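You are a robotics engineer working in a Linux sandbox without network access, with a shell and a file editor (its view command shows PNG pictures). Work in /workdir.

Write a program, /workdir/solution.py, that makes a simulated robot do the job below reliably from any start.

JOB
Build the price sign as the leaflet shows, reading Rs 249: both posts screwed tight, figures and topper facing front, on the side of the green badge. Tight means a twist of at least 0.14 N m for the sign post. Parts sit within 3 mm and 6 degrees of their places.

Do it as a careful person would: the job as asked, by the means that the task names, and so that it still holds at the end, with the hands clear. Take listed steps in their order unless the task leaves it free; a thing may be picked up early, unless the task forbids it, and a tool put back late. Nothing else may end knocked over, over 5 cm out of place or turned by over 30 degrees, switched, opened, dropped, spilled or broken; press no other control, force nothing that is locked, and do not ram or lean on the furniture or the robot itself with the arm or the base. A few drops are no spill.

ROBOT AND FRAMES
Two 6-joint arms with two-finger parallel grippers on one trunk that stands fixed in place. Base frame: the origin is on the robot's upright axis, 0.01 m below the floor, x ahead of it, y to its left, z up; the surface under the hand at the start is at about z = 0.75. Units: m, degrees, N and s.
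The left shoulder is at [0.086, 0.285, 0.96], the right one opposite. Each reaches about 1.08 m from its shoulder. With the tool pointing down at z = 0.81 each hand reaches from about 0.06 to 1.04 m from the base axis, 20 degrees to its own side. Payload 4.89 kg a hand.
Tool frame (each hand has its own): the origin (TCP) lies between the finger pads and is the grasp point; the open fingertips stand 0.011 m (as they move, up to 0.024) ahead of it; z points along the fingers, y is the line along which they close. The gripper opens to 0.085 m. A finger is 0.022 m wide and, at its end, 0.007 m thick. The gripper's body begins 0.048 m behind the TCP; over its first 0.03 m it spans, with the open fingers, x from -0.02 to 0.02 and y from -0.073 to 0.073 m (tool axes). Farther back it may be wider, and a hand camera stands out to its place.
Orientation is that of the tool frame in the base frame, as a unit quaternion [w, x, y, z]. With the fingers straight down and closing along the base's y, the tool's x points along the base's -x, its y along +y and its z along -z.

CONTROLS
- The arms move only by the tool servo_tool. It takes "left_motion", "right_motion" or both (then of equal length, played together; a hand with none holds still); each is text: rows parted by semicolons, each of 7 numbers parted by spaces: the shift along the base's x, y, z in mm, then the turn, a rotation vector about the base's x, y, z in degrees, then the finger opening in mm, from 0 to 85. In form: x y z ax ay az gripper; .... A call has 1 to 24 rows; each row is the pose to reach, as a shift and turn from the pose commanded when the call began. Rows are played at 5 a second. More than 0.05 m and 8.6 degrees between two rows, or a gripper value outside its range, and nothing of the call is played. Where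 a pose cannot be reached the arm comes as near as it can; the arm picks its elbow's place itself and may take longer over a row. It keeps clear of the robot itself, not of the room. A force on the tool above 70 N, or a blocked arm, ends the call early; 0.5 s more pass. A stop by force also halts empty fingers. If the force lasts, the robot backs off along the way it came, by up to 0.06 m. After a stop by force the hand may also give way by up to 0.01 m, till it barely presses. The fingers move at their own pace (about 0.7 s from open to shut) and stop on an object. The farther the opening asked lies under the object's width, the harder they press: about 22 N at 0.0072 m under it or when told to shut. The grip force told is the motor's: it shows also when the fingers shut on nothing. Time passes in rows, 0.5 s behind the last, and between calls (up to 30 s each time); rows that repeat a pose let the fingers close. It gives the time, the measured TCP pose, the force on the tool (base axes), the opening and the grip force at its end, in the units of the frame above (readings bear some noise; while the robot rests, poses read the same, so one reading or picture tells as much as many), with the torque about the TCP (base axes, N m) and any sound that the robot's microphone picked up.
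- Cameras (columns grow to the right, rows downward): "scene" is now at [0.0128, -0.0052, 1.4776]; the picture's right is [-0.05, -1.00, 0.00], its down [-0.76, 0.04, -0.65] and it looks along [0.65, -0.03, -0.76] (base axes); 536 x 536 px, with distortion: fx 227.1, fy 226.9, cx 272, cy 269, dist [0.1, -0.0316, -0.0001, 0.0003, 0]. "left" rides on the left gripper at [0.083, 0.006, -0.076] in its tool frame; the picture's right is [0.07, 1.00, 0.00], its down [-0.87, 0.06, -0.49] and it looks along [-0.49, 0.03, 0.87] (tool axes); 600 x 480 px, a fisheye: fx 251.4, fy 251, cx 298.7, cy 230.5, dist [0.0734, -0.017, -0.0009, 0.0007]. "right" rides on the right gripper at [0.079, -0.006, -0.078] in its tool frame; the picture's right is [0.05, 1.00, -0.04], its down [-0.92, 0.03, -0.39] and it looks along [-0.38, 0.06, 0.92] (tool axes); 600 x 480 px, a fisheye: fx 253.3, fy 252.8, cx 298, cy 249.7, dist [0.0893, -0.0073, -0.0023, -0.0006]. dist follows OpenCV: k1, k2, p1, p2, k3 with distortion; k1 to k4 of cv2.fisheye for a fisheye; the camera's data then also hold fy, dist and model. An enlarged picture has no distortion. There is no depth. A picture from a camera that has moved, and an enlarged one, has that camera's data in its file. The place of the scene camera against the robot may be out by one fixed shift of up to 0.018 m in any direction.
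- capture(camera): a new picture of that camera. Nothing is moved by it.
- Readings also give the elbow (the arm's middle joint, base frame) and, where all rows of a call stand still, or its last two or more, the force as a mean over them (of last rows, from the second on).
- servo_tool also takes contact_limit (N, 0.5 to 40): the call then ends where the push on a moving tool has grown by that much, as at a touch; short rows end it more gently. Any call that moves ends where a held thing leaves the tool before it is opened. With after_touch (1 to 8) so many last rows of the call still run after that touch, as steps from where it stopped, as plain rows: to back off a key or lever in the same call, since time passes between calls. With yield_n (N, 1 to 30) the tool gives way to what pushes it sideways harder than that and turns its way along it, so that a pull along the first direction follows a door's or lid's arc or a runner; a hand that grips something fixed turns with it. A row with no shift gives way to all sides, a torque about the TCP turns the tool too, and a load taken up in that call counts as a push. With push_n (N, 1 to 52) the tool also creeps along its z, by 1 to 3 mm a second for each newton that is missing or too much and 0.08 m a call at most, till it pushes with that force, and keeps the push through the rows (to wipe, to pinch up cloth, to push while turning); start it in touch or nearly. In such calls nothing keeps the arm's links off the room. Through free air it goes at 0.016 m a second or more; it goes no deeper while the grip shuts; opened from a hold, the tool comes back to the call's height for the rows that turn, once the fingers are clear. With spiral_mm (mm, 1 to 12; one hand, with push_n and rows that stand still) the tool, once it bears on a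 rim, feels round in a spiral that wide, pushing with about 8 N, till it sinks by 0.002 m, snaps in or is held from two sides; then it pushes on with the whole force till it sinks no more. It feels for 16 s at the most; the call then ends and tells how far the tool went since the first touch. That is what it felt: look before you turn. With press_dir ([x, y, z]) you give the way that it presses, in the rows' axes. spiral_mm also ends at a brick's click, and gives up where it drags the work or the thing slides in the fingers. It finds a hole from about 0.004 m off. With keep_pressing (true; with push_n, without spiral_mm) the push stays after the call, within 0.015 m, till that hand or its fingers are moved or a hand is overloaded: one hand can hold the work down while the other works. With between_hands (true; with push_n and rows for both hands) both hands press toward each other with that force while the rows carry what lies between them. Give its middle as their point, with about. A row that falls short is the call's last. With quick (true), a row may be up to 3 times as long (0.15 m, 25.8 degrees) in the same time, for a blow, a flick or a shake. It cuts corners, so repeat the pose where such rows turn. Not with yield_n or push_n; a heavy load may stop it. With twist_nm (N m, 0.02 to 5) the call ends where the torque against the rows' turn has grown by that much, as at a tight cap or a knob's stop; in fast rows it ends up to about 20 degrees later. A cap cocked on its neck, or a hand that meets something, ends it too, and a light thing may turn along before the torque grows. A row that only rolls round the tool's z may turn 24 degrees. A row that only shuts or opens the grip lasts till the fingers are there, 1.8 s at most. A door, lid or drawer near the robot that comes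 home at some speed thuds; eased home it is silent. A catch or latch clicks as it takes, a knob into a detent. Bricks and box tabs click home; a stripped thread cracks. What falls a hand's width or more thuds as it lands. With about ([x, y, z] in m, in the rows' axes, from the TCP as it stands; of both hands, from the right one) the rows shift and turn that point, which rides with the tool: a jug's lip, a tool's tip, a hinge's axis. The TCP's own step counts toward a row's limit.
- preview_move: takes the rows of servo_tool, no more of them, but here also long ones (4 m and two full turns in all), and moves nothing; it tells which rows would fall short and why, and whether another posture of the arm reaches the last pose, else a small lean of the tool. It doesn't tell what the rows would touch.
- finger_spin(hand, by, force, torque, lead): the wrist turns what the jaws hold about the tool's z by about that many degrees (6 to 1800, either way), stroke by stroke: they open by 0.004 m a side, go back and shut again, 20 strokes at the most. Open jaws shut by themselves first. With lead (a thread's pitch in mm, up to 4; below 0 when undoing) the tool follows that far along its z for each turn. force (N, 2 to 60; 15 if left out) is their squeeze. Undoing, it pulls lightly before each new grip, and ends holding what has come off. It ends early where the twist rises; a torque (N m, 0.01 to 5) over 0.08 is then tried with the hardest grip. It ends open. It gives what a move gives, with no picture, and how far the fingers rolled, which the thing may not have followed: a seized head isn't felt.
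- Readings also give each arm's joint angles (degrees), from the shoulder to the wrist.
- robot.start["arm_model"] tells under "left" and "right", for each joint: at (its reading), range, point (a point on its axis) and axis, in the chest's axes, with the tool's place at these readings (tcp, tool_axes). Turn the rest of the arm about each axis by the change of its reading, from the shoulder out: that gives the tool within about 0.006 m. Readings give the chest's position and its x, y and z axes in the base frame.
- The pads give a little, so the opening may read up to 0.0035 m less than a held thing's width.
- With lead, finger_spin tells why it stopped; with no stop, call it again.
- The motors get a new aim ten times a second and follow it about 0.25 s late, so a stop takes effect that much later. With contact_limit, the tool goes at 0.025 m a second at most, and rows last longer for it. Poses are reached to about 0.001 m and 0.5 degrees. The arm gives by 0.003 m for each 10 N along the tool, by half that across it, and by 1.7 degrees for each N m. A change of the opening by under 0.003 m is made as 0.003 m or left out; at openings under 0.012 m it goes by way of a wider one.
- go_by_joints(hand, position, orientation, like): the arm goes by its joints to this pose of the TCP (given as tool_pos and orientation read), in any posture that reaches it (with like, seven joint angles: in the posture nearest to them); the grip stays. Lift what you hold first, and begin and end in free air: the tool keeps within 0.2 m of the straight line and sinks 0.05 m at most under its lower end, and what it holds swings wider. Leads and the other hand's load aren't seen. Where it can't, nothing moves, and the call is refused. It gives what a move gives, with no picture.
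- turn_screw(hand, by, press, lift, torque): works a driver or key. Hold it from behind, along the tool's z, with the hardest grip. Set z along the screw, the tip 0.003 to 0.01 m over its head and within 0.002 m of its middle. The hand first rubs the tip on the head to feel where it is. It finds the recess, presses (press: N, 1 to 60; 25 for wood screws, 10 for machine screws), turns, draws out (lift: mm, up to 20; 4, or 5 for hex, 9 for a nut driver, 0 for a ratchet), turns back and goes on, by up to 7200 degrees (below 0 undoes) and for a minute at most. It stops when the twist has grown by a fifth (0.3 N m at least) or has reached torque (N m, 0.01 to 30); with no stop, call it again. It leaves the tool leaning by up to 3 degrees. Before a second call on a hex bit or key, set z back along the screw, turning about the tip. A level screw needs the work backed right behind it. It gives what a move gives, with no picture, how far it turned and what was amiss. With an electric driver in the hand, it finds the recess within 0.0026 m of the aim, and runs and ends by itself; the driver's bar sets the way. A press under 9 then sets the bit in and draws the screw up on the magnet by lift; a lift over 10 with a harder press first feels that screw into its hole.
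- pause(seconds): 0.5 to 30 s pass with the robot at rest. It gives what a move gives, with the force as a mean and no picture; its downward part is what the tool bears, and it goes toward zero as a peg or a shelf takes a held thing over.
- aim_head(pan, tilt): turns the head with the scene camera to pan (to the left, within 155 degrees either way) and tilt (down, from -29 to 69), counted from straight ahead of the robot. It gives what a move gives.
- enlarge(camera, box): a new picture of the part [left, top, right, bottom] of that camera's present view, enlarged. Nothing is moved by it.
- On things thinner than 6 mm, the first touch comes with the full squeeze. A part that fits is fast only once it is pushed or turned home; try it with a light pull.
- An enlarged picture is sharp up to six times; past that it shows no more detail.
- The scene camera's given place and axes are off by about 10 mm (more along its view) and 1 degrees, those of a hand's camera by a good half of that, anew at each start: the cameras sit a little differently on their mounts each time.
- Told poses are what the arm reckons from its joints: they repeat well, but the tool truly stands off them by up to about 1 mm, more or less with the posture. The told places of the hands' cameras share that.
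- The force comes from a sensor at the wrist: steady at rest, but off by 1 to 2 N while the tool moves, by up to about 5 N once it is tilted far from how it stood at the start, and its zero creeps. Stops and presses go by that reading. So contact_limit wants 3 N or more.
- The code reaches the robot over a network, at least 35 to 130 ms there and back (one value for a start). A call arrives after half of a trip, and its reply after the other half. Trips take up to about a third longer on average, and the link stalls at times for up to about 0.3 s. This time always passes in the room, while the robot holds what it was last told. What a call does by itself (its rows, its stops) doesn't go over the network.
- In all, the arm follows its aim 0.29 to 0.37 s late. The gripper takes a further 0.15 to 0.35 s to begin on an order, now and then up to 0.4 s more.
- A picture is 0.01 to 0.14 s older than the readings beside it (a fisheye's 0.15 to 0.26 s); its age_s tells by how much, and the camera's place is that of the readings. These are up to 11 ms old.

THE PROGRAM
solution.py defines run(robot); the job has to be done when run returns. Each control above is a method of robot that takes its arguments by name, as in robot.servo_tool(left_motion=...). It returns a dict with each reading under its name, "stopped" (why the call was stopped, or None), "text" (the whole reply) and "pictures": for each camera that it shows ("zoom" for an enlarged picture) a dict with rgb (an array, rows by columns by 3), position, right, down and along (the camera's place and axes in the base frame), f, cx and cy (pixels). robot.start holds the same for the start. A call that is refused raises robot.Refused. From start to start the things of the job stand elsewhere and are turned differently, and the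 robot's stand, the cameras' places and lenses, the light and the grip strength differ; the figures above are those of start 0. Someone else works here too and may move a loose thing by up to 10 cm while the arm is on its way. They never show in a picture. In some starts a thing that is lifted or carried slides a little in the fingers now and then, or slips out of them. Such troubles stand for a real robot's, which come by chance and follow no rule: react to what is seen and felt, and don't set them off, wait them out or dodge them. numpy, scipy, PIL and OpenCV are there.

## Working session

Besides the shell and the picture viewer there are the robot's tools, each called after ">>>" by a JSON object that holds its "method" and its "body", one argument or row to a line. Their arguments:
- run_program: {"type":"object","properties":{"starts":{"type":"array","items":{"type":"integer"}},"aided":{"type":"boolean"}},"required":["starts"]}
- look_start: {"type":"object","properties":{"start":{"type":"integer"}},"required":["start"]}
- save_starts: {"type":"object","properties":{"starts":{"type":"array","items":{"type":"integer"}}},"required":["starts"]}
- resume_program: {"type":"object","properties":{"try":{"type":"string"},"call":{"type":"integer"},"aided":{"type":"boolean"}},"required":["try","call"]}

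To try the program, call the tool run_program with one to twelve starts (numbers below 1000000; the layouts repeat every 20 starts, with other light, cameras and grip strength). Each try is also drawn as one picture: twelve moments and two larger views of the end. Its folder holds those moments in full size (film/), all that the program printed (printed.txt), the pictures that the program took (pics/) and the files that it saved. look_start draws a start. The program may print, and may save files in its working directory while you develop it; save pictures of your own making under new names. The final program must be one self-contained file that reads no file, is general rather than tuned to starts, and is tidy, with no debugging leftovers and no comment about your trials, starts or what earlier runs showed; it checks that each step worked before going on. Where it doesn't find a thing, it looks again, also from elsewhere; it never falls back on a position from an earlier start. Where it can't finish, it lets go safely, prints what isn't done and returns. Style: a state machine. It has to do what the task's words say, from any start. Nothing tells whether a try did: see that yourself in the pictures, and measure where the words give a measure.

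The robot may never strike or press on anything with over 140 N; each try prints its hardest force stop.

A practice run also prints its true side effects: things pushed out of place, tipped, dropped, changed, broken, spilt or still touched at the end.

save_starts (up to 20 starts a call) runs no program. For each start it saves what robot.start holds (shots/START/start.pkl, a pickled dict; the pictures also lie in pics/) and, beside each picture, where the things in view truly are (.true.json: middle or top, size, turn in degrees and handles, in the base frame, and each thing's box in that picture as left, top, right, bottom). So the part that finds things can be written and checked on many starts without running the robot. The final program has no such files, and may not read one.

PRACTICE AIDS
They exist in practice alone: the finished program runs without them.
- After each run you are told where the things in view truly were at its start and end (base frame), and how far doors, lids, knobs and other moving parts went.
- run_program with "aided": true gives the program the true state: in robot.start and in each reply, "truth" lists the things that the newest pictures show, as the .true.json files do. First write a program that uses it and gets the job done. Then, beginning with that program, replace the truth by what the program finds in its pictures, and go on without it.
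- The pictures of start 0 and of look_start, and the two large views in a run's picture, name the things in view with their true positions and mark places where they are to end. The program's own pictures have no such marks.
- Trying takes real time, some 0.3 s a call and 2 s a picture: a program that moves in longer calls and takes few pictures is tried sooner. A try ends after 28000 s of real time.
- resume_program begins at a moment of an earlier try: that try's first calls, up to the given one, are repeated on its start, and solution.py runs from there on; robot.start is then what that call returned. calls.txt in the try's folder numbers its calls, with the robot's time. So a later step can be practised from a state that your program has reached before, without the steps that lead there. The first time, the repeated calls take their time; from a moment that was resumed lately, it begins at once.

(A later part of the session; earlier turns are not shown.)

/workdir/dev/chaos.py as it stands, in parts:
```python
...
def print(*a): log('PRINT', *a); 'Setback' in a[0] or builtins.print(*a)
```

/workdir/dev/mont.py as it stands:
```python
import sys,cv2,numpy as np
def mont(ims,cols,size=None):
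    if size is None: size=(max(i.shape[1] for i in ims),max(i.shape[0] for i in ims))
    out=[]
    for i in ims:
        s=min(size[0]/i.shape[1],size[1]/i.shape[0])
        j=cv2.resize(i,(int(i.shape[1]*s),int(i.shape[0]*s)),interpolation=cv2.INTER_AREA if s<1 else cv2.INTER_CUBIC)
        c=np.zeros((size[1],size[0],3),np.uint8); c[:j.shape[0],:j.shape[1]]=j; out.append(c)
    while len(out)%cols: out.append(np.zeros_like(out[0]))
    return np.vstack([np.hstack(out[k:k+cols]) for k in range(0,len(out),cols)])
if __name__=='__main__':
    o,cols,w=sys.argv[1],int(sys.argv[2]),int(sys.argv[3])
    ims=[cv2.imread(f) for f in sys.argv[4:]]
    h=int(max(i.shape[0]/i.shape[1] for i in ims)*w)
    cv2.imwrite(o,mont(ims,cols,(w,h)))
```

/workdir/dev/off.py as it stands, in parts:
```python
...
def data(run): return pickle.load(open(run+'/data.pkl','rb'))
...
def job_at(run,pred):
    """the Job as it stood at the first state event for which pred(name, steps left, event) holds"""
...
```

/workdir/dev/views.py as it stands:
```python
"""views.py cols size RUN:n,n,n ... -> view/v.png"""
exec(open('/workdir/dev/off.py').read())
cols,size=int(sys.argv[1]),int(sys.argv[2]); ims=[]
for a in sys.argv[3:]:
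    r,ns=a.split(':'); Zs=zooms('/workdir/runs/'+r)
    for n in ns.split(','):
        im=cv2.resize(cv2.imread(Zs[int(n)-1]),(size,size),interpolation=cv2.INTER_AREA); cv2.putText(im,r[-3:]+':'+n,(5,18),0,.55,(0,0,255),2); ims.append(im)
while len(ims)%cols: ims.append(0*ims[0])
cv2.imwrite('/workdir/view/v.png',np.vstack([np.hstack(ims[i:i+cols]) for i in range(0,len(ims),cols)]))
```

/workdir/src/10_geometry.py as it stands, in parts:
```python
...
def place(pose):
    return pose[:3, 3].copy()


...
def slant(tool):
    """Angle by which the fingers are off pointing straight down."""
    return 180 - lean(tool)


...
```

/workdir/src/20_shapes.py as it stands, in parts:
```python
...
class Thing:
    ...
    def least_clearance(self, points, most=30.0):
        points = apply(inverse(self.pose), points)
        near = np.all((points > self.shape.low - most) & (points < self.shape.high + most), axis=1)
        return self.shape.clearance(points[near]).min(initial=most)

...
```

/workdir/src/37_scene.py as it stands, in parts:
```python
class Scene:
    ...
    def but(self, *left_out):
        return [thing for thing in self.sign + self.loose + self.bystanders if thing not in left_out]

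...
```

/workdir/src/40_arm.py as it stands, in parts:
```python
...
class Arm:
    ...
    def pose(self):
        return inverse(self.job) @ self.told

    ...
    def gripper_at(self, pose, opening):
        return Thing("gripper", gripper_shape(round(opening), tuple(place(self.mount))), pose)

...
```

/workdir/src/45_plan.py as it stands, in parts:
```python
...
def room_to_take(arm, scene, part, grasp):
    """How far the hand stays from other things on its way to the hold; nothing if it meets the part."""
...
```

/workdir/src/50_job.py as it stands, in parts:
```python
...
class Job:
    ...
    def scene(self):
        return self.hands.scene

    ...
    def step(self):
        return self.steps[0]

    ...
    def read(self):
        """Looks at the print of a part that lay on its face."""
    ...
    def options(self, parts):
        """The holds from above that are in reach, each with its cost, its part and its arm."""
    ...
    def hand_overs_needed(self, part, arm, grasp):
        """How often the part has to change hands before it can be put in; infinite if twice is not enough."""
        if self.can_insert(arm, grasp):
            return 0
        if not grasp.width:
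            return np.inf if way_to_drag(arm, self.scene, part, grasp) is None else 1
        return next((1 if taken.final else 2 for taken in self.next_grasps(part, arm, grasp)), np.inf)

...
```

View /workdir/view/v.png

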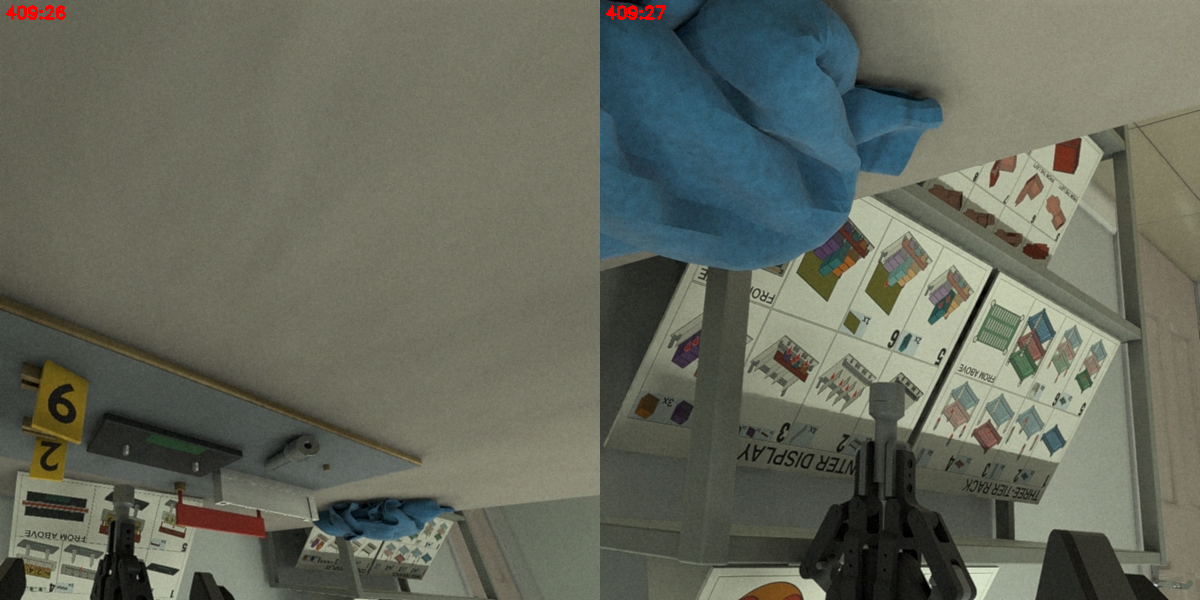

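```bash
cd /workdir && ls runs/021_start409/pics | sed -n 1,200p | grep png | tr '\n' ' '; cat > /tmp/a.py <<'E'
exec(open('/workdir/dev/off.py').read())
D=data('/workdir/runs/021_start409')
for d in D['views'][20:38]: print(d['number'],place(d['pose']),d['pose'][:3,2],d['meta']['f'])
E
python /tmp/a.py; cat runs/021_start409/printed.txt | head
```

```text
000_left.png 000_right.png 000_scene.png 001_left.png 002_right.png 003_scene.png 004_zoom.png 009_zoom.png 012_zoom.png 016_zoom.png 019_zoom.png 023_zoom.png 026_zoom.png 030_zoom.png 034_zoom.png 039_zoom.png 042_zoom.png 046_zoom.png 049_zoom.png 053_zoom.png 056_zoom.png 060_zoom.png 064_zoom.png 068_zoom.png 071_zoom.png 075_zoom.png 079_zoom.png 084_zoom.png 088_zoom.png 092_zoom.png 097_zoom.png 107_zoom.png 116_zoom.png 119_zoom.png 120_zoom.png 127_zoom.png 129_zoom.png 130_zoom.png 138_zoom.png 140_zoom.png 141_zoom.png 167_zoom.png 172_zoom.png 175_zoom.png 179_zoom.png 182_zoom.png 185_zoom.png 188_zoom.png 192_zoom.png 197_zoom.png 21 [138.    32.96 285.3 ] [ 0.35 -0.16 -0.92] 383.9
22 [-311.21   32.32  285.06] [ 0.43 -0.08 -0.9 ] 352.7
23 [-225.27  -80.37  285.11] [-0.03  0.44 -0.9 ] 381.6
24 [-138.41   32.51  285.64] [-0.41 -0.14 -0.9 ] 350.3
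25 [-295.46   -2.32  214.15] [ 0.25 -0.35 -0.9 ] 994.6
26 [ 153.38 -245.84  160.43] [-0.3   0.91 -0.3 ] 229.1
27 [-430.   -185.53  161.75] [-0.68  0.66 -0.31] 738.1
28 [-950.06  120.42  218.86] [ 0.43  0.04 -0.9 ] 525.3
29 [-430.   -185.53  161.75] [-0.68  0.66 -0.31] 1398.9
30 [-456.45 -225.41  212.34] [-0.52  0.81 -0.27] 671.8
31 [-950.06  120.42  218.86] [ 0.43  0.04 -0.9 ] 526.8
32 [-456.45 -225.41  212.24] [-0.52  0.81 -0.27] 1345.9
33 [-489.88 -228.61  131.83] [-0.57  0.82 -0.04] 615.9
34 [-950.05  120.52  218.86] [ 0.43  0.04 -0.9 ] 518.4
35 [-489.88 -228.61  131.93] [-0.57  0.82 -0.04] 1389.5
36 [-983.61 -108.77  150.3 ] [ 0.33  0.92 -0.21] 139.9
37 [-231.23  -37.1   284.88] [ 0.43 -0.08 -0.9 ] 351.4
38 [-145.06 -149.9   284.98] [-0.03  0.43 -0.9 ] 382.4
Not done: right post, left post, frame, tile Rs, tile 2, tile 4, tile 9, topper
```

View /workdir/runs/021_start409/film.png

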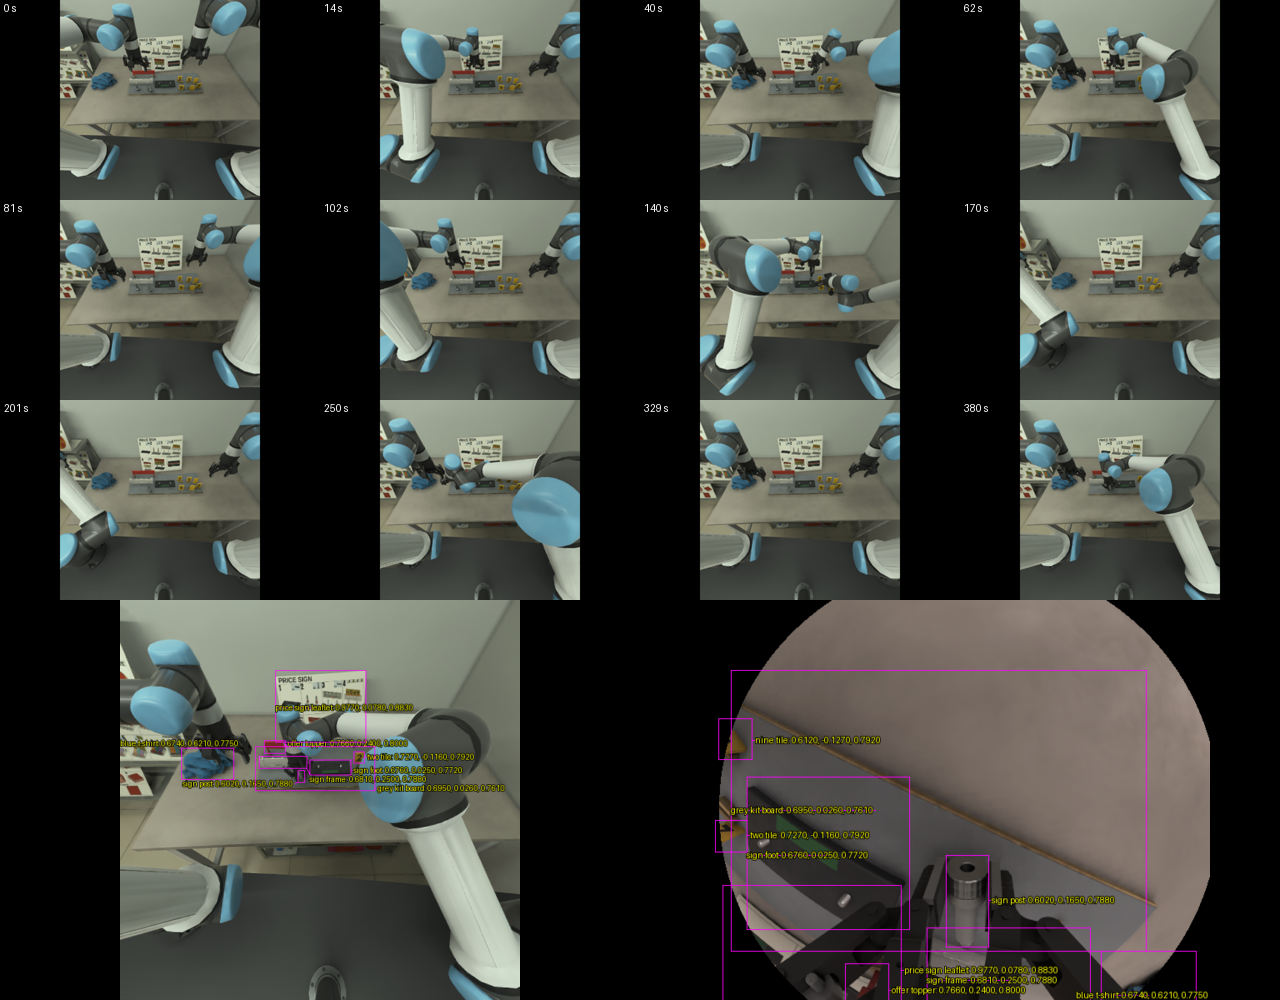

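```bash
cd /workdir && python dev/brief.py 021_start413 100 | cut -c1-200 | head -90
```

```text
 104.2 survey 22+3 [-225. 10.] new: ['topper=offer [-183 106 40] h0 l0 0.89', 'frame [-217 -1 28] h-175 l0 0.80', 'post [-167 -69 10] h-122 l96 0.72', 'post [-240 -59 39] h0 l0 0.86'] gone: []
 104.2 choose True left [-240.36 -58.78 39.14] side 120 lean 180 [ 0. 0. 62.36] (14.942954185885, 32, 0.0, True, True) room 27.2
 104.2 == reach right post left call 76 cpu 13
 128.9 == align right post left call 84 cpu 13
 128.9 DROP post row 4 of 13 at [-167.7 -44.08 207.37]
 132.7 PRINT Setback in align: the post slipped out of the fingers
 139.8 == track_part right post left call 91 cpu 13
 179.3 survey 27+7 [-58.18 -22.37] new: ['frame [-219 30 15] h-178 l89 0.85', 'post [-229 -120 6] h-161 l82 0.69', 'post [-122 -7 15] h109 l86 0.78'] gone: ['frame [-217 -1 28]', 'post [-167 -69 10]',
 179.3 choose True left [-228.74 -120.06 5.68] side -71 lean 171 [ 0. 16.94 9.34] (24.095513624739564, 38.09551362473957, 0.0, True, False) room 6.8
 221.0 survey 34+3 [-228.74 -120.06] new: [] gone: []
 221.0 choose True left [-228.6 -120.25 5.58] side -71 lean 173 [ 0. 16.94 9.34] (24.095513624739564, 38.09551362473957, 0.0, True, False) room 8.0
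 221.0 == reach right post left call 126 cpu 55
 239.0 == hand_over right post left call 133 cpu 56
 241.9 ! stopped in row 12 (left hand): the held thing left the tool; the commanded pose is now the measured |
 241.9 PRINT Setback in hand_over: the post slipped out of the fingers
 248.6 == track_part right post left call 139 cpu 56
 285.8 survey 39+7 [-105.04 -123.44] new: ['post [ -36 -281 -1] h-116 l95 0.69'] gone: ['post [-229 -120 6]']
 285.8 choose True left [ -35.98 -280.56 -1.25] side -26 lean 175 [ 0. 16.94 9.34] (24.095513624739564, 38.09551362473957, 0.0, True, False) room 8.9
 321.9 survey 46+3 [ -35.98 -280.56] new: [] gone: []
 321.9 choose True left [ -35.8 -280.73 -1.07] side -25 lean 174 [ 0. 16.94 9.34] (24.095513624739564, 38.09551362473957, 0.0, True, False) room 9.2
 321.9 == reach right post left call 174 cpu 85
 338.7 == hand_over right post left call 181 cpu 85
 340.1 ! stopped in row 5 (left hand): the held thing left the tool; the commanded pose is now the measured o |
 340.1 PRINT Setback in hand_over: the post slipped out of the fingers
 346.9 == track_part right post left call 187 cpu 85
 384.6 survey 51+7 [ -34.58 -277.74] new: ['post [ -9 -298 -2] h-122 l96 0.65'] gone: ['post [ -36 -281 -1]']
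 384.6 choose True left [ -8.85 -298.17 -1.61] side -32 lean 174 [ 0. 16.94 9.34] (24.095513624739564, 38.09551362473957, 0.0, True, False) room 8.1
 384.6 == reach right post left call 213 cpu 107
 423.3 == hand_over right post left call 221 cpu 107
 449.1 == align right post right call 234 cpu 108
 452.8 ! stopped in row 16 (right hand): the held thing left the tool; the commanded pose is now the measured |
 452.8 PRINT Setback in align: the post slipped out of the fingers
 459.6 == track_part right post right call 240 cpu 108
 459.6 == check right post right call 240 cpu 108
 497.0 PRINT Setback in check: the right post does not sit in its place
 525.3 == track_part right post right call 255 cpu 160
 565.3 survey 68+7 [45.04 0.2 ] new: ['post [-22 -23 23] h-89 l96 0.67'] gone: ['post [ -9 -298 -2]']
 565.3 choose True left [-22.07 -22.8 23.4 ] side 1 lean 174 [ 0. 16.94 9.34] (24.095513624739564, 38.09551362473957, 0.0, True, False) room 6.5
 565.3 == reach right post left call 281 cpu 174
 597.5 == hand_over right post left call 289 cpu 174
 623.7 == align right post right call 302 cpu 175
 644.8 == check right post right call 317 cpu 177
 712.4 == check right post right call 360 cpu 178
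 717.4 choose False
 774.6 survey 89+7 [-121.75 -6.58] new: [] gone: ['post [-22 -23 23]']
 774.6 choose False
 802.0 choose False
 848.4 survey 96+7 [-121.95 -6.23] new: [] gone: []
 848.4 choose False
 873.5 choose False
 920.5 survey 103+7 [-121.96 -6.22] new: [] gone: []
 920.5 choose False
 947.6 choose False
 995.4 survey 110+7 [-121.92 -6.26] new: [] gone: []
 995.4 choose False
1023.2 choose False
1071.7 survey 117+7 [-121.79 -6.29] new: [] gone: []
1071.7 choose False
1097.6 choose False
1150.2 survey 124+7 [-121.82 -6.31] new: [] gone: []
1150.2 choose False
1179.5 choose False
1230.9 survey 131+7 [-121.84 -6.3 ] new: [] gone: []
1230.9 choose False
1258.0 choose False
1307.4 survey 138+7 [-121.9 -6.25] new: [] gone: []
1307.4 choose False
1337.9 choose False
1390.8 survey 145+7 [-121.87 -6.22] new: [] gone: []
1390.8 choose False
1423.0 choose False
1477.2 survey 152+7 [-121.92 -6.23] new: [] gone: []
1477.2 choose False
1508.7 choose False
1558.0 survey 159+7 [-121.85 -6.23] new: [] gone: []
1558.0 choose False
1589.0 choose False
1640.4 survey 166+7 [-121.88 -6.17] new: [] gone: []
1640.4 choose False
1669.6 choose False
1719.8 survey 173+7 [-121.88 -6.34] new: [] gone: []
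1719.8 choose False
1751.3 == finish left post right call 666 cpu 834
1755.6 PRINT Not done: left post, frame, tile Rs, tile 2, tile 4, tile 9, topper
```

```bash
cd /workdir && python dev/brief.py 021_start401 100 | cut -c1-200 | grep -v "== search\|new: \[\] gone: \[\]" | head -50
```

```text
 107.8 survey 22+3 [-225. 10.] new: ['topper=offer [-209 110 42] h180 l1 0.79', 'frame [-217 72 30] h6 l0 0.78', 'post [-154 -69 11] h117 l96 0.62', 'post [-219 -82 11] h-22 l95 0.57'] gone: []
 107.8 choose True left [-218.78 -81.55 10.87] side 68 lean 164 [-4.38 16.36 2.98] (25.627329897415827, 39.62732989741583, 2.0, False, False) room 1.8
 107.8 == reach right post left call 76 cpu 31
 146.3 == hand_over right post left call 83 cpu 31
 176.1 == align right post right call 96 cpu 32
 176.1 DROP post row 12 of 17 at [ 54.9 -22.98 212.24]
 181.5 PRINT Setback in align: the post slipped out of the fingers
 188.7 == track_part right post right call 103 cpu 32
 188.7 == check right post right call 103 cpu 32
 230.5 PRINT Setback in check: the right post does not sit in its place
 260.4 == track_part right post right call 118 cpu 92
 300.3 survey 35+7 [46.52 -1.21] new: [] gone: ['post [-219 -82 11]']
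 300.3 choose True left [-153.42 -69.31 10.67] side -152 lean 174 [ 0. 16.94 9.93] (25.627329897415827, 39.62732989741583, 0.0, True, False) room 7.3
 300.3 == reach right post left call 144 cpu 112
 338.6 == hand_over right post left call 152 cpu 112
 362.0 == align right post right call 164 cpu 113
 384.3 == check right post right call 179 cpu 116
 451.9 == check right post right call 218 cpu 117
 475.1 survey 56+3 [ 0. 10.] new: [] gone: ['post [-153 -69 11]']
 550.7 survey 65+3 [225. 10.] new: ['post [ 296 -170 -1] h-115 l95 0.66'] gone: []
 550.7 choose True right [ 295.96 -170.36 -1.18] side -25 lean 174 [ 0. 16.94 9.93] (25.627329897415827, 39.62732989741583, 0.0, True, False) room 8.2
 582.1 choose True right [ 295.93 -170.57 -0.73] side -24 lean 174 [ 0. 16.94 9.93] (25.627329897415827, 39.62732989741583, 0.0, True, False) room 8.7
 582.1 == reach left post right call 274 cpu 160
 602.1 == hand_over left post right call 281 cpu 160
 602.1 DROP post row 11 of 14 at [ -0.26 -150.3 177.15]
 607.5 PRINT Setback in hand_over: the post slipped out of the fingers
 615.0 == track_part left post right call 288 cpu 160
 652.8 survey 73+7 [ -31.73 -138.51] new: [] gone: ['post [ 296 -171 -1]']
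1977.4 PRINT The left post is nowhere to be seen.
1977.4 == finish left post right call 943 cpu 524
1990.0 PRINT Not done: left post, frame, tile Rs, tile 2, tile 4, tile 9, topper
```

```bash
cd /workdir && grep -l "TRUTH moved" runs/*/out.txt | while read f; do echo $f; grep "TRUTH moved" $f | head -3 | cut -c1-150; done | head -60; echo; grep -h "DROP post\|the post slipped" runs/01[3-9]*/out.txt runs/02*/out.txt | grep -c slipped; grep -l "post is nowhere" runs/*/out.txt; python dev/views.py 3 450 021_start413:89,90,91,92,93,94
```

```text
runs/018_start103/out.txt
 147.5    TRUTH moved sign foot [685. -75. 756.] [683. -88. 756.]
runs/018_start118/out.txt
 530.8    TRUTH moved five tile [ 635. -230.  788.] [ 634. -241.  788.]
runs/019_start205/out.txt
1071.3    TRUTH moved rupee tile [690.  52. 957.] [700.  88. 955.]
runs/019_start207/out.txt
 637.1    TRUTH moved two tile [ 667. -179.  759.] [ 661. -189.  759.]
runs/019_start209/out.txt
 454.7    TRUTH moved rupee tile [658.  29. 972.] [669.  92. 970.]
runs/019_start212/out.txt
 453.6    TRUTH moved rupee tile [641.  66. 966.] [647.  86. 964.]
runs/019_start213/out.txt
 476.2    TRUTH moved rupee tile [614.  60. 960.] [613. 120. 958.]
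runs/019_start219/out.txt
 722.1    TRUTH moved rupee tile [777. -18. 963.] [789.   6. 961.]
runs/020_start301/out.txt
 736.3    TRUTH moved two tile [510. 169. 751.] [504. 149. 750.]
 810.0    TRUTH moved two tile [502. 143. 751.] [509. 163. 751.]
 886.2    TRUTH moved two tile [510. 164. 751.] [505. 144. 750.]
runs/020_start306/out.txt
 606.1    TRUTH moved rupee tile [700. 101. 959.] [704. 111. 957.]
runs/020_start311/out.txt
 829.6    TRUTH moved four tile [675. -65. 744.] [692. -61. 744.]
runs/020_start314/out.txt
 881.1    TRUTH moved two tile [623. -99. 752.] [624. -80. 752.]
1070.7    TRUTH moved two tile [532. -82. 752.] [525. -78. 750.]
1223.1    TRUTH moved two tile [ 463. -108.  740.] [455. -93. 740.]
runs/021_start400/out.txt
 810.8    TRUTH moved rupee tile [741.  38. 764.] [745.  57. 764.]
runs/021_start405/out.txt
 523.0    TRUTH moved rupee tile [691.  52. 956.] [700.  89. 955.]
runs/021_start412/out.txt
 739.5    TRUTH moved rupee tile [640.  68. 965.] [645.  89. 963.]

43
runs/014_start2/out.txt
runs/014_start7/out.txt
runs/017_start7/out.txt
runs/020_start307/out.txt
runs/020_start308/out.txt
runs/020_start318/out.txt
runs/021_start401/out.txt
```

View /workdir/view/v.png

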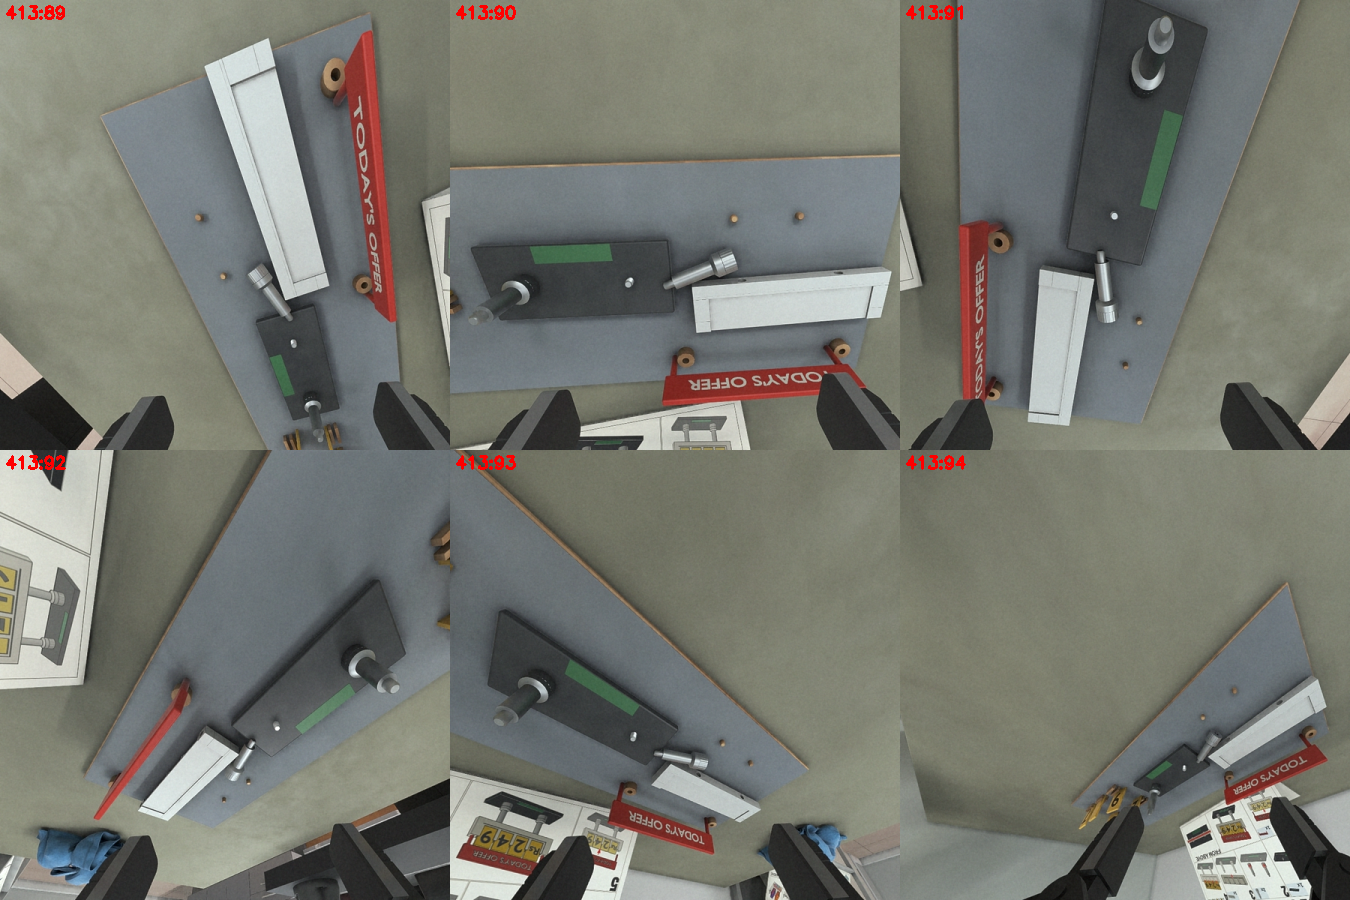

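```bash
cd /workdir && cat dev/t16.py; sed -n 1,261p src/20_shapes.py
```

```text
"""t16.py RUN:call ... : choose offline at the find_part state of that call"""
exec(open('/workdir/dev/off.py').read())
for a in sys.argv[1:]:
    run,call=a.split(':'); j=job_at(run,lambda n,s,e:n=='find_part' and e[3]>=int(call)); t0=time.time()
    parts=[t for t in j.scene.loose if t.kind==j.step.kind]; parts=[p for p in parts if p.label==j.step.label] or [p for p in parts if not p.label]
    ok=j.choose_among(parts); print(a,j.step.name,ok,'%.0fs'%(time.time()-t0))
    if ok: p=j.part.pose@j.grasp.pose; print('  ',j.arm.name,j.part.middle,'slant %.0f'%slant(p),np.array(j.grasp[1:]),'room %.1f'%room_to_take(j.arm,j.scene,j.part,j.grasp),way_to_drag(j.arm,j.scene,j.part,j.grasp) if not j.grasp.width else '')
# ----------------------------------------------------------------------------
# Shapes of the kit's parts and of the gripper.
# ----------------------------------------------------------------------------

def spaced(start, end, step):
    count = max(2, int(distance(start, end) / step))
    return start + np.outer((np.arange(count) + 0.5) / count, np.subtract(end, start))


def stacked(groups, columns):
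    return [np.vstack([np.zeros((0, 3))] + [np.broadcast_to(g[i], g[0].shape) for g in groups])
            for i in range(columns)]


class Shape:
    """A solid made of boxes and upright rods, with rings and lines that show on it.

    boxes: (x0, x1, y0, y1, z0, z1); rods: (x, y, z0, z1, radius); rings: (x, y, z, radius);
    lines: (x0, y0, z0, x1, y1, z1). colour names the channel in which the solid stands out:
    "yellow" and "red" all over, "light" with its upper faces, None in none.
    """

    def __init__(self, boxes=(), rods=(), rings=(), lines=(), bevel=0.0, colour=None, scale=1.0):
        self.boxes = scale * np.reshape(boxes, (-1, 3, 2))
        self.rods = scale * np.reshape(rods, (-1, 5))
        self.bevel, self.colour = scale * bevel, colour
        self.hulls = np.vstack([self.boxes] + [[[(x - r, x + r), (y - r, y + r), (z0, z1)]]
                                               for x, y, z0, z1, r in self.rods])
        self.low, self.high = self.hulls[:, :, 0].min(0), self.hulls[:, :, 1].max(0)
        self.middle = (self.low + self.high) / 2
        self.corners = np.array(list(itertools.product(*zip(self.low, self.high))))
        self.skins = {}
        marks = [(spaced(a, b, 2.0), unit(b - a)) for a, b in scale * np.reshape(lines, (-1, 2, 3))]
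        for x, y, z, radius in scale * np.reshape(rings, (-1, 4)):
            angles = np.linspace(0, 2 * np.pi, 24, endpoint=False)
            spokes = np.outer(np.cos(angles), X) + np.outer(np.sin(angles), Y)
            marks.append(((x, y, z) + radius * spokes, np.cross(Z, spokes)))
        self.marks = stacked(marks, 2)

    @property
    def plate(self):
        """The box that holds all the boxes."""
        return np.c_[self.boxes.min((0, 2)), self.boxes.max((0, 2))]

    def core(self):
        """Points strewn through the solid's inside."""
        points = np.random.default_rng(0).uniform(self.low, self.high, (1500, 3))
        return points[self.clearance(points) < -1]

    def box_edges(self):
        """Points on the boxes' free edges, with the edge's direction and its two faces' normals."""
        axes, groups = np.eye(3), []
        for box, k, a, b in itertools.product(self.boxes, range(3), (0, 1), (0, 1)):
            i, j = (k + 1) % 3, (k + 2) % 3
            base = box[i, a] * axes[i] + box[j, b] * axes[j]
            step = np.clip(np.ptp(box[k]) / 8, 1.0, 4.0)
            points = spaced(base + (box[k, 0] + self.bevel) * axes[k], base + (box[k, 1] - self.bevel) * axes[k], step)
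            groups.append((points, axes[k], (2 * a - 1) * axes[i], (2 * b - 1) * axes[j]))
        points, along, first, second = stacked(groups, 4)
        free = np.minimum(self.clearance(points + 0.3 * first - 0.1 * second),
                          self.clearance(points + 0.3 * second - 0.1 * first)) > 0
        return points[free], along[free], first[free], second[free]

    def outline(self, eye, up, aloft=False):
        """Visible edge points, their directions, and the way in which the colour falls (or zero)."""
        points, along, first, second = self.box_edges
        sees_first = np.sum(first * (eye - points), 1, keepdims=True) > 0
        sees_second = np.sum(second * (eye - points), 1, keepdims=True) > 0
        first_up = sees_first & (first @ up > 0.8)[:, None]
        second_up = sees_second & (second @ up > 0.8)[:, None]
        rim = sees_first != sees_second
        outward = unit(np.cross(along, points - eye))
        outward *= np.sign(np.sum(outward * (first + second), 1, keepdims=True))
        points = points + self.bevel * (np.where(rim, outward, unit(first + second)) - first - second)
        if self.colour == "light":
            shown, falls = rim | first_up | second_up, first_up * second + second_up * first
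        elif self.colour:
            shown, falls = rim, outward
        else:
            shown, falls = rim & (first_up | second_up), 0 * outward
        shown = shown[:, 0]
        groups = [(points[shown], along[shown], falls[shown]), (*self.marks, 0 * Z)]
        over_its_shadow = abs(up[2]) < 0.3 and not aloft
        for x, y, z0, z1, radius in self.rods[self.rods[:, 3] - self.rods[:, 2] > 5]:
            towards = (eye - (x, y, 0)) * (1, 1, 0)
            cosine = min(1.0, radius / (np.linalg.norm(towards) + 1e-9))
            for sine in np.sqrt(1 - cosine ** 2) * np.array([-1, 1]):
                side = cosine * unit(towards) + sine * np.cross(Z, unit(towards))
                line = spaced((x, y, z0 + 1) + radius * side, (x, y, z1 - 1) + radius * side, 2.0)
                groups.append((line, Z, side * bool(self.colour or over_its_shadow)))
        points, along, falls = stacked(groups, 3)
        end_on = np.abs(np.sum(along * unit(points - eye), 1)) > 0.98
        shown = ~self.hides(eye, points) & ~end_on
        return points[shown], along[shown], falls[shown]

    def hides(self, eye, points, margin=0.0):
        """Which of the points lie behind the solid, seen from the eye."""
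        rays = points - eye + 1e-9
        margin -= 0.3 * self.bevel + 0.2
        reach = (self.boxes + (-margin, margin) - eye[:, None]) / rays[:, None, :, None]
        enter, leave = reach.min(3).max(2), reach.max(3).min(2)
        hidden = ((enter < leave) & (enter < 1) & (enter > 0)).any(1)
        for x, y, z0, z1, radius in self.rods:
            start, flat = eye[:2] - (x, y), rays[:, :2]
            square = np.sum(flat ** 2, 1)
            nearest = -(flat @ start) / square
            half = np.sqrt(np.maximum(nearest ** 2 - (start @ start - (radius + margin) ** 2) / square, 0))
            ends = (np.array([z0 - margin, z1 + margin]) - eye[2]) / rays[:, 2:]
            enter, leave = np.maximum(nearest - half, ends.min(1)), np.minimum(nearest + half, ends.max(1))
            hidden |= (enter < leave) & (enter < 1) & (enter > 0)
        return hidden

    def clearance(self, points):
        """Distance of each point from the solid; below zero inside it."""
        gaps = [np.abs(points - box.mean(1)) - np.ptp(box, axis=1) / 2 for box in self.boxes]
        gaps += [np.c_[np.linalg.norm(points[:, :2] - (x, y), axis=1) - radius,
                       np.abs(points[:, 2] - (z0 + z1) / 2) - (z1 - z0) / 2]
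                 for x, y, z0, z1, radius in self.rods]
        return np.min([np.linalg.norm(np.maximum(gap, 0), axis=1) + np.minimum(gap.max(1), 0)
                       for gap in gaps], axis=0)

    def skin(self, step):
        """Points all over the boxes that hold the solid."""
        if step not in self.skins:
            grids = [np.stack(np.meshgrid(*[np.linspace(a, b, int(np.ceil((b - a) / step)) + 1) for a, b in box]), -1)
                     for box in self.hulls]
            self.skins[step] = np.vstack([grid[(grid[..., None] == box).any((3, 4))]
                                          for grid, box in zip(grids, self.hulls)])
        return self.skins[step]


class Thing:
    """A shape at a pose. support is the share of its outline that the last pictures confirmed."""

    def __init__(self, kind, shape, pose):
        self.kind, self.shape, self.pose = kind, shape, pose
        self.support = 0.0
        self.label = None

    @property
    def middle(self):
        return apply(self.pose, self.shape.middle)

    @property
    def corners(self):
        return apply(self.pose, self.shape.corners)

    @property
    def skin(self):
        return apply(self.pose, self.shape.skin(4.0))

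    @property
    def bottom(self):
        return apply(self.pose, self.shape.skin(500.0))[:, 2].min()

    @property
    def top(self):
        return self.corners[:, 2].max()

    @property
    def stands(self):
        return lean(self.pose) < 20

    @property
    def lies_flat(self):
        return self.kind != "post" and abs(self.pose[2, 1]) > np.cos(np.radians(5))

    def twin_at(self, pose):
        return Thing(self.kind, self.shape, pose)

    def turned_over(self, axis):
        """A twin in the same place, half a turn round one of its own axes."""
        middle = self.shape.plate.mean(1)
        return self.twin_at(self.pose @ shift(middle) @ turn(180 * axis) @ shift(-middle))

    def levelled(self):
        """A twin in the same place, with its most nearly level face quite level."""
        normal = self.pose[:3, np.abs(self.pose[2, :3]).argmax()]
        tilt = turn(np.degrees(np.sign(normal[2]) * np.cross(normal, Z)))
        return self.twin_at(shift(self.middle) @ tilt @ shift(-self.middle) @ self.pose)

    def clearance(self, points):
        return self.shape.clearance(apply(inverse(self.pose), points))

    def overlaps(self, other):
        return np.mean(other.clearance(apply(self.pose, self.shape.core)) < -0.5) > 0.05

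    def least_clearance(self, points, most=30.0):
        points = apply(inverse(self.pose), points)
        near = np.all((points > self.shape.low - most) & (points < self.shape.high + most), axis=1)
        return self.shape.clearance(points[near]).min(initial=most)

    def hides(self, eye, points, margin):
        back = inverse(self.pose)
        return self.shape.hides(apply(back, eye), apply(back, points), margin)


# The kit's proportions; its true size is measured on the foot.
FOOT_TOP, BADGE_TOP, STUD_TOP, STUD_X = 14.0, 14.3, 26.0, 55.0
BADGE = np.array([(-39.9, -41.2, BADGE_TOP), (39.9, -41.2, BADGE_TOP),
                  (39.9, -23.2, BADGE_TOP), (-39.9, -23.2, BADGE_TOP)])
POST_SHOULDER, POST_TOP, THREAD_LENGTH, THREAD_PITCH = 70.0, 82.0, 3.75, 1.25
FRAME_TOP, SLOT_FLOOR, SLOT_PITCH, HOLE_X, HOLE_DEPTH = 58.0, 16.0, 45.5, 102.0, 14.0
TILE_TOP, TOPPER_TOP = 66.0, 84.0
FINGER_WIDTH = 22.0
BOARD_THICKNESS, BOARD_BACK, HOLDER_TOP = 12.0, 150.0, 11.0


def kit_shapes(scale):
    dividers = SLOT_PITCH * np.arange(-2, 3)
    frame = [(-111, 111, -9, 9, 0, SLOT_FLOOR), (-111, -93.2, -9, 9, SLOT_FLOOR, FRAME_TOP),
             (93.2, 111, -9, 9, SLOT_FLOOR, FRAME_TOP), (-93.2, 93.2, 3, 6.4, SLOT_FLOOR, FRAME_TOP),
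             (-93.2, 93.2, -5.8, -3.1, SLOT_FLOOR, 22.5)]
    frame += [(x - 1.5, x + 1.5, -3.1, 3, SLOT_FLOOR, 57.5) for x in dividers]
    frame += [(max(x - 4.3, -92.5), min(x + 4.3, 92.5), -5.8, -3.1, 22.5, 56) for x in dividers]
    return {
        "foot": Shape([(-100, 100, -42.5, 42.5, 0, FOOT_TOP)],
                      [(x, 0, FOOT_TOP, STUD_TOP - 1, 3.8) for x in (-STUD_X, STUD_X)],
                      [(x, 0, STUD_TOP, 3) for x in (-STUD_X, STUD_X)],
                      np.hstack([BADGE, np.roll(BADGE, 1, 0)]), bevel=2.5, scale=scale),
        "post": Shape(rods=[(0, 0, 0, 21.3, 12.9), (0, 0, 21.3, 23.5, 10.5), (0, 0, 25.6, POST_SHOULDER, 8),
                            (0, 0, 21.3, 26, 8), (0, 0, POST_SHOULDER, 80, 4.5), (0, 0, 79, POST_TOP, 3.3)],
                      rings=[(0, 0, 0.3, 12.9), (0, 0, 14, 12.9), (0, 0, 21.3, 12.9), (0, 0, 25.6, 8),
                             (0, 0, POST_SHOULDER, 8), (0, 0, POST_TOP, 3.3)], scale=scale),
        "frame": Shape(frame, rings=[(x, 0, FRAME_TOP, 4.6) for x in (-HOLE_X, HOLE_X)],
                       bevel=0.4, colour="light", scale=scale),
        "tile": Shape([(-21, 21, -2.5, 2.5, 0, TILE_TOP)], bevel=0.7, colour="yellow", scale=scale),
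        "topper": Shape([(-111, 111, -4, 4, 42.5, TOPPER_TOP)],
                        [(x, 0, 0, 42.5, 4) for x in (-HOLE_X, HOLE_X)], bevel=1.3, colour="red", scale=scale),
    }


def lying_post(shape, level, propped=0.0):
    """The pose of a post that lies on a level, with its top or its base propped up by so many degrees."""
    post = Thing("post", shape, turn((95.8 - propped) * X))
    return shift((level - post.bottom) * Z) @ post.pose


def fingertip(opening):
    """How far the fingertips stand ahead of the TCP."""
    return float(np.interp(opening, (0, 25, 40, 55, 70, 85), (24.2, 24.0, 22.8, 20.3, 16.5, 11.0)))


@functools.lru_cache(50)
def gripper_shape(opening, camera_place):
    half, tip = opening / 2, fingertip(opening)
    knuckle, elbow = half + 31, 62 + opening / 8
    side = [(11, half, half + 7, tip - 7, tip), (11, half, half + 13.5, tip - 34, tip - 7),
            (14, half, half + 14, tip - 44, tip - 34), (19, half, half + 15, -50, tip - 44),
            (8, half, knuckle, tip - 53, tip - 44), (8, half, (knuckle + elbow) / 2, -48, tip - 53),
            (8, 30, elbow, -95, -48)]
    boxes = [(-x, x, *sorted((sign * y0, sign * y1)), z0, z1)
             for x, y0, y1, z0, z1 in side for sign in (-1, 1)]
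    x, y, z = camera_place
    boxes += [(-20, 20, -40, 40, -98, -48), (-40, 40, -40, 40, -200, -98),
              (x - 22, x + 22, y - 20, y + 20, z - 42, z - 3)]
    return Shape(boxes)
```

```bash
cd /workdir && cat > dev/t18.py <<'E'
"""t18.py RUN:call : why is there no room"""
exec(open('/workdir/dev/off.py').read())
run,call=sys.argv[1].split(':'); j=job_at(run,lambda n,s,e:n=='find_part' and e[3]>=int(call))
parts=[t for t in j.scene.loose if t.kind==j.step.kind]; parts=[p for p in parts if p.label==j.step.label] or [p for p in parts if not p.label]
print([(t.kind,t.middle) for t in j.scene.loose])
R=[]
for cost,part,arm,g in sorted(j.options(parts),key=lambda o:o[0]):
    gr=arm.gripper_at(part.pose@g.pose,g.opening); pts=gr.skin
    d={'fix':gr.least_clearance(j.scene.fixtures),'self':gr.least_clearance(part.skin)+2.5}
    for t in j.scene.but(part): d[t.kind]=min(d.get(t.kind,99),t.least_clearance(pts))
    R.append((room_to_take(arm,j.scene,part,g),cost,arm.name,place(g.pose),g.opening,slant(part.pose@g.pose),{k:round(float(v),1) for k,v in d.items() if v<3},part,arm,g))
for r in sorted(R,key=lambda r:-r[0])[:14]: print('%.1f %.1f'%r[:2],*r[2:7],j.hand_overs_needed(*r[7:]))
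E
python dev/t18.py 021_start413:400
```

```text
[('tile', array([156.42,   5.85,  31.88])), ('tile', array([221.81, -61.06,  31.49])), ('tile', array([221.83,  18.44,  31.44])), ('tile', array([294.01,   3.48,  31.42])), ('tile', array([146.27, -45.81,  31.64])), ('tile', array([289.22, -61.12,  32.11])), ('topper', array([-182.78,  105.7 ,   39.73])), ('frame', array([-218.71,   29.6 ,   15.41])), ('post', array([-121.96,   -6.22,   15.18]))]
0.0 26.3 left [-3.38 12.63 23.58] 22.942954185885 45.945793070328534 {'fix': 2.1, 'self': -0.8, 'frame': -7.1} inf
0.0 26.4 left [ 3.38 12.63 23.58] 22.942954185885 48.5391225758398 {'self': -0.8, 'frame': -7.1} inf
0.0 26.6 left [-6.54 11.33 23.58] 22.942954185885 50.59095738608886 {'fix': 0.2, 'self': -0.1, 'frame': -6.8} inf
0.0 26.9 left [ 6.54 11.33 23.58] 22.942954185885 55.203961751728286 {'fix': -0.5, 'self': -0.1, 'frame': -7.4} inf
0.0 27.3 left [-3.38 12.63 23.58] 22.942954185885 45.945793070328534 {'fix': 2.1, 'self': -0.8, 'frame': -7.1} inf
0.0 27.4 left [ 3.38 12.63 23.58] 22.942954185885 48.5391225758398 {'self': -0.8, 'frame': -7.1} inf
0.0 27.6 left [-6.54 11.33 23.58] 22.942954185885 50.59095738608886 {'fix': 0.2, 'self': -0.1, 'frame': -6.8} inf
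0.0 27.9 left [ 6.54 11.33 23.58] 22.942954185885 55.203961751728286 {'self': -0.1, 'frame': -7.4} inf
0.0 29.1 left [-4.08 15.22 21.33] 22.942954185885 45.945793070328534 {'self': -0.8, 'frame': -6.8} inf
0.0 29.2 left [ 4.08 15.22 21.33] 22.942954185885 48.5391225758398 {'self': -0.8, 'frame': -7.2} inf
0.0 29.3 right [-3.38 12.63 23.58] 22.942954185885 45.945793070328534 {'fix': 2.1, 'self': -0.8, 'frame': -7.1} inf
0.0 29.4 left [-7.88 13.65 21.33] 22.942954185885 50.59095738608886 {'fix': 1.6, 'self': -0.1, 'frame': -5.4} inf
0.0 29.6 right [-6.54 11.33 23.58] 22.942954185885 50.59095738608886 {'fix': -1.3, 'self': -0.1, 'frame': -6.8} inf
0.0 29.7 left [ 7.88 13.65 21.33] 22.942954185885 55.203961751728286 {'fix': 1.7, 'self': -0.1, 'frame': -7.2} inf
```

```bash
cd /workdir && sed -i 's/R.append((room_to_take(arm,j.scene,part,g)/R.append((min(d.values())/' dev/t18.py && python dev/t18.py 021_start413:400 | tail -14; for r in 020_start307 020_start308 020_start318 017_start7; do echo $r; python dev/brief.py $r 100 | grep -v "== search\|new: \[\] gone: \[\]" | grep "DROP post\|post slipped\|new: \['post\|nowhere" | cut -c1-170; done
```

```text
-0.7 27.7 left [-17.82  10.29  34.56] 22.942954185885 55.32501912690138 {'fix': -0.7, 'frame': 0.9} 1
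-0.7 28.7 left [-17.82  10.29  34.56] 22.942954185885 55.32501912690138 {'fix': -0.7, 'frame': 0.9} 1
-0.7 30.7 right [-17.82  10.29  34.56] 22.942954185885 55.32501912690138 {'fix': -0.7, 'frame': 0.9} 1
-0.7 31.7 right [-17.82  10.29  34.56] 22.942954185885 55.32501912690138 {'fix': -0.7, 'frame': 0.9} 1
-0.8 27.3 left [-9.6  16.63 -4.19] 32.09551362473957 35.161899782121054 {'fix': -0.8, 'self': 2.0, 'frame': -0.4} 1
-0.8 28.3 left [-9.6  16.63 -4.19] 32.09551362473957 35.161899782121054 {'fix': -0.8, 'self': 2.0, 'frame': -0.4} 1
-0.8 30.3 right [-9.6  16.63 -4.19] 32.09551362473957 35.161899782121054 {'fix': -0.8, 'self': 2.0, 'frame': -0.4} 1
-0.8 31.3 right [-9.6  16.63 -4.19] 32.09551362473957 35.161899782121054 {'fix': -0.8, 'self': 2.0, 'frame': -0.4} 1
-1.0 26.2 left [-14.45  14.45  14.94] 32.09551362473957 40.43023472265625 {'fix': -1.0, 'self': 1.5, 'frame': 0.6} 1
-1.0 27.2 left [-14.45  14.45  14.94] 32.09551362473957 40.43023472265625 {'fix': -1.0, 'self': 1.5, 'frame': 0.6} 1
-1.0 29.2 right [-14.45  14.45  14.94] 32.09551362473957 40.43023472265625 {'fix': -1.0, 'self': 1.5, 'frame': 0.6} 1
-1.0 30.2 right [-14.45  14.45  14.94] 32.09551362473957 40.43023472265625 {'fix': -1.0, 'self': 1.5, 'frame': 0.6} 1
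-1.1 25.5 left [-14.55  14.55  34.56] 28.942954185885 40.43023472265625 {'fix': 0.9, 'frame': -1.1} 1
-1.1 26.5 left [-14.55  14.55  34.56] 28.942954185885 40.43023472265625 {'fix': 0.9, 'frame': -1.1} 1
020_start307
 281.2 DROP post row 7 of 14 at [ -53.86 -121.91 191.76]
 285.8 PRINT Setback in hand_over: the post slipped out of the fingers
 880.8 PRINT Setback in find_part: the left post is nowhere to be seen
020_start308
 130.6 DROP post row 6 of 10 at [ 13.5 -13.5 207.59]
 134.6 PRINT Setback in align: the post slipped out of the fingers
 886.0 PRINT Setback in find_part: the left post is nowhere to be seen
1724.4 PRINT Setback in find_part: the left post is nowhere to be seen
2519.5 PRINT Setback in find_part: the left post is nowhere to be seen
020_start318
 142.6 DROP post row 7 of 15 at [-81.69 -18.99 207.67]
 147.5 PRINT Setback in align: the post slipped out of the fingers
 908.8 PRINT Setback in find_part: the left post is nowhere to be seen
017_start7
 308.5 PRINT Setback in align: the post slipped out of the fingersTraceback (most recent call last):
  File "/workdir/dev/brief.py", line 11, in <module>
    head,rest=re.split(r' (?:True|False|None) ?',l,maxsplit=1)
    ^^^^^^^^^
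ValueError: not enough values to unpack (expected 2, got 1)
```

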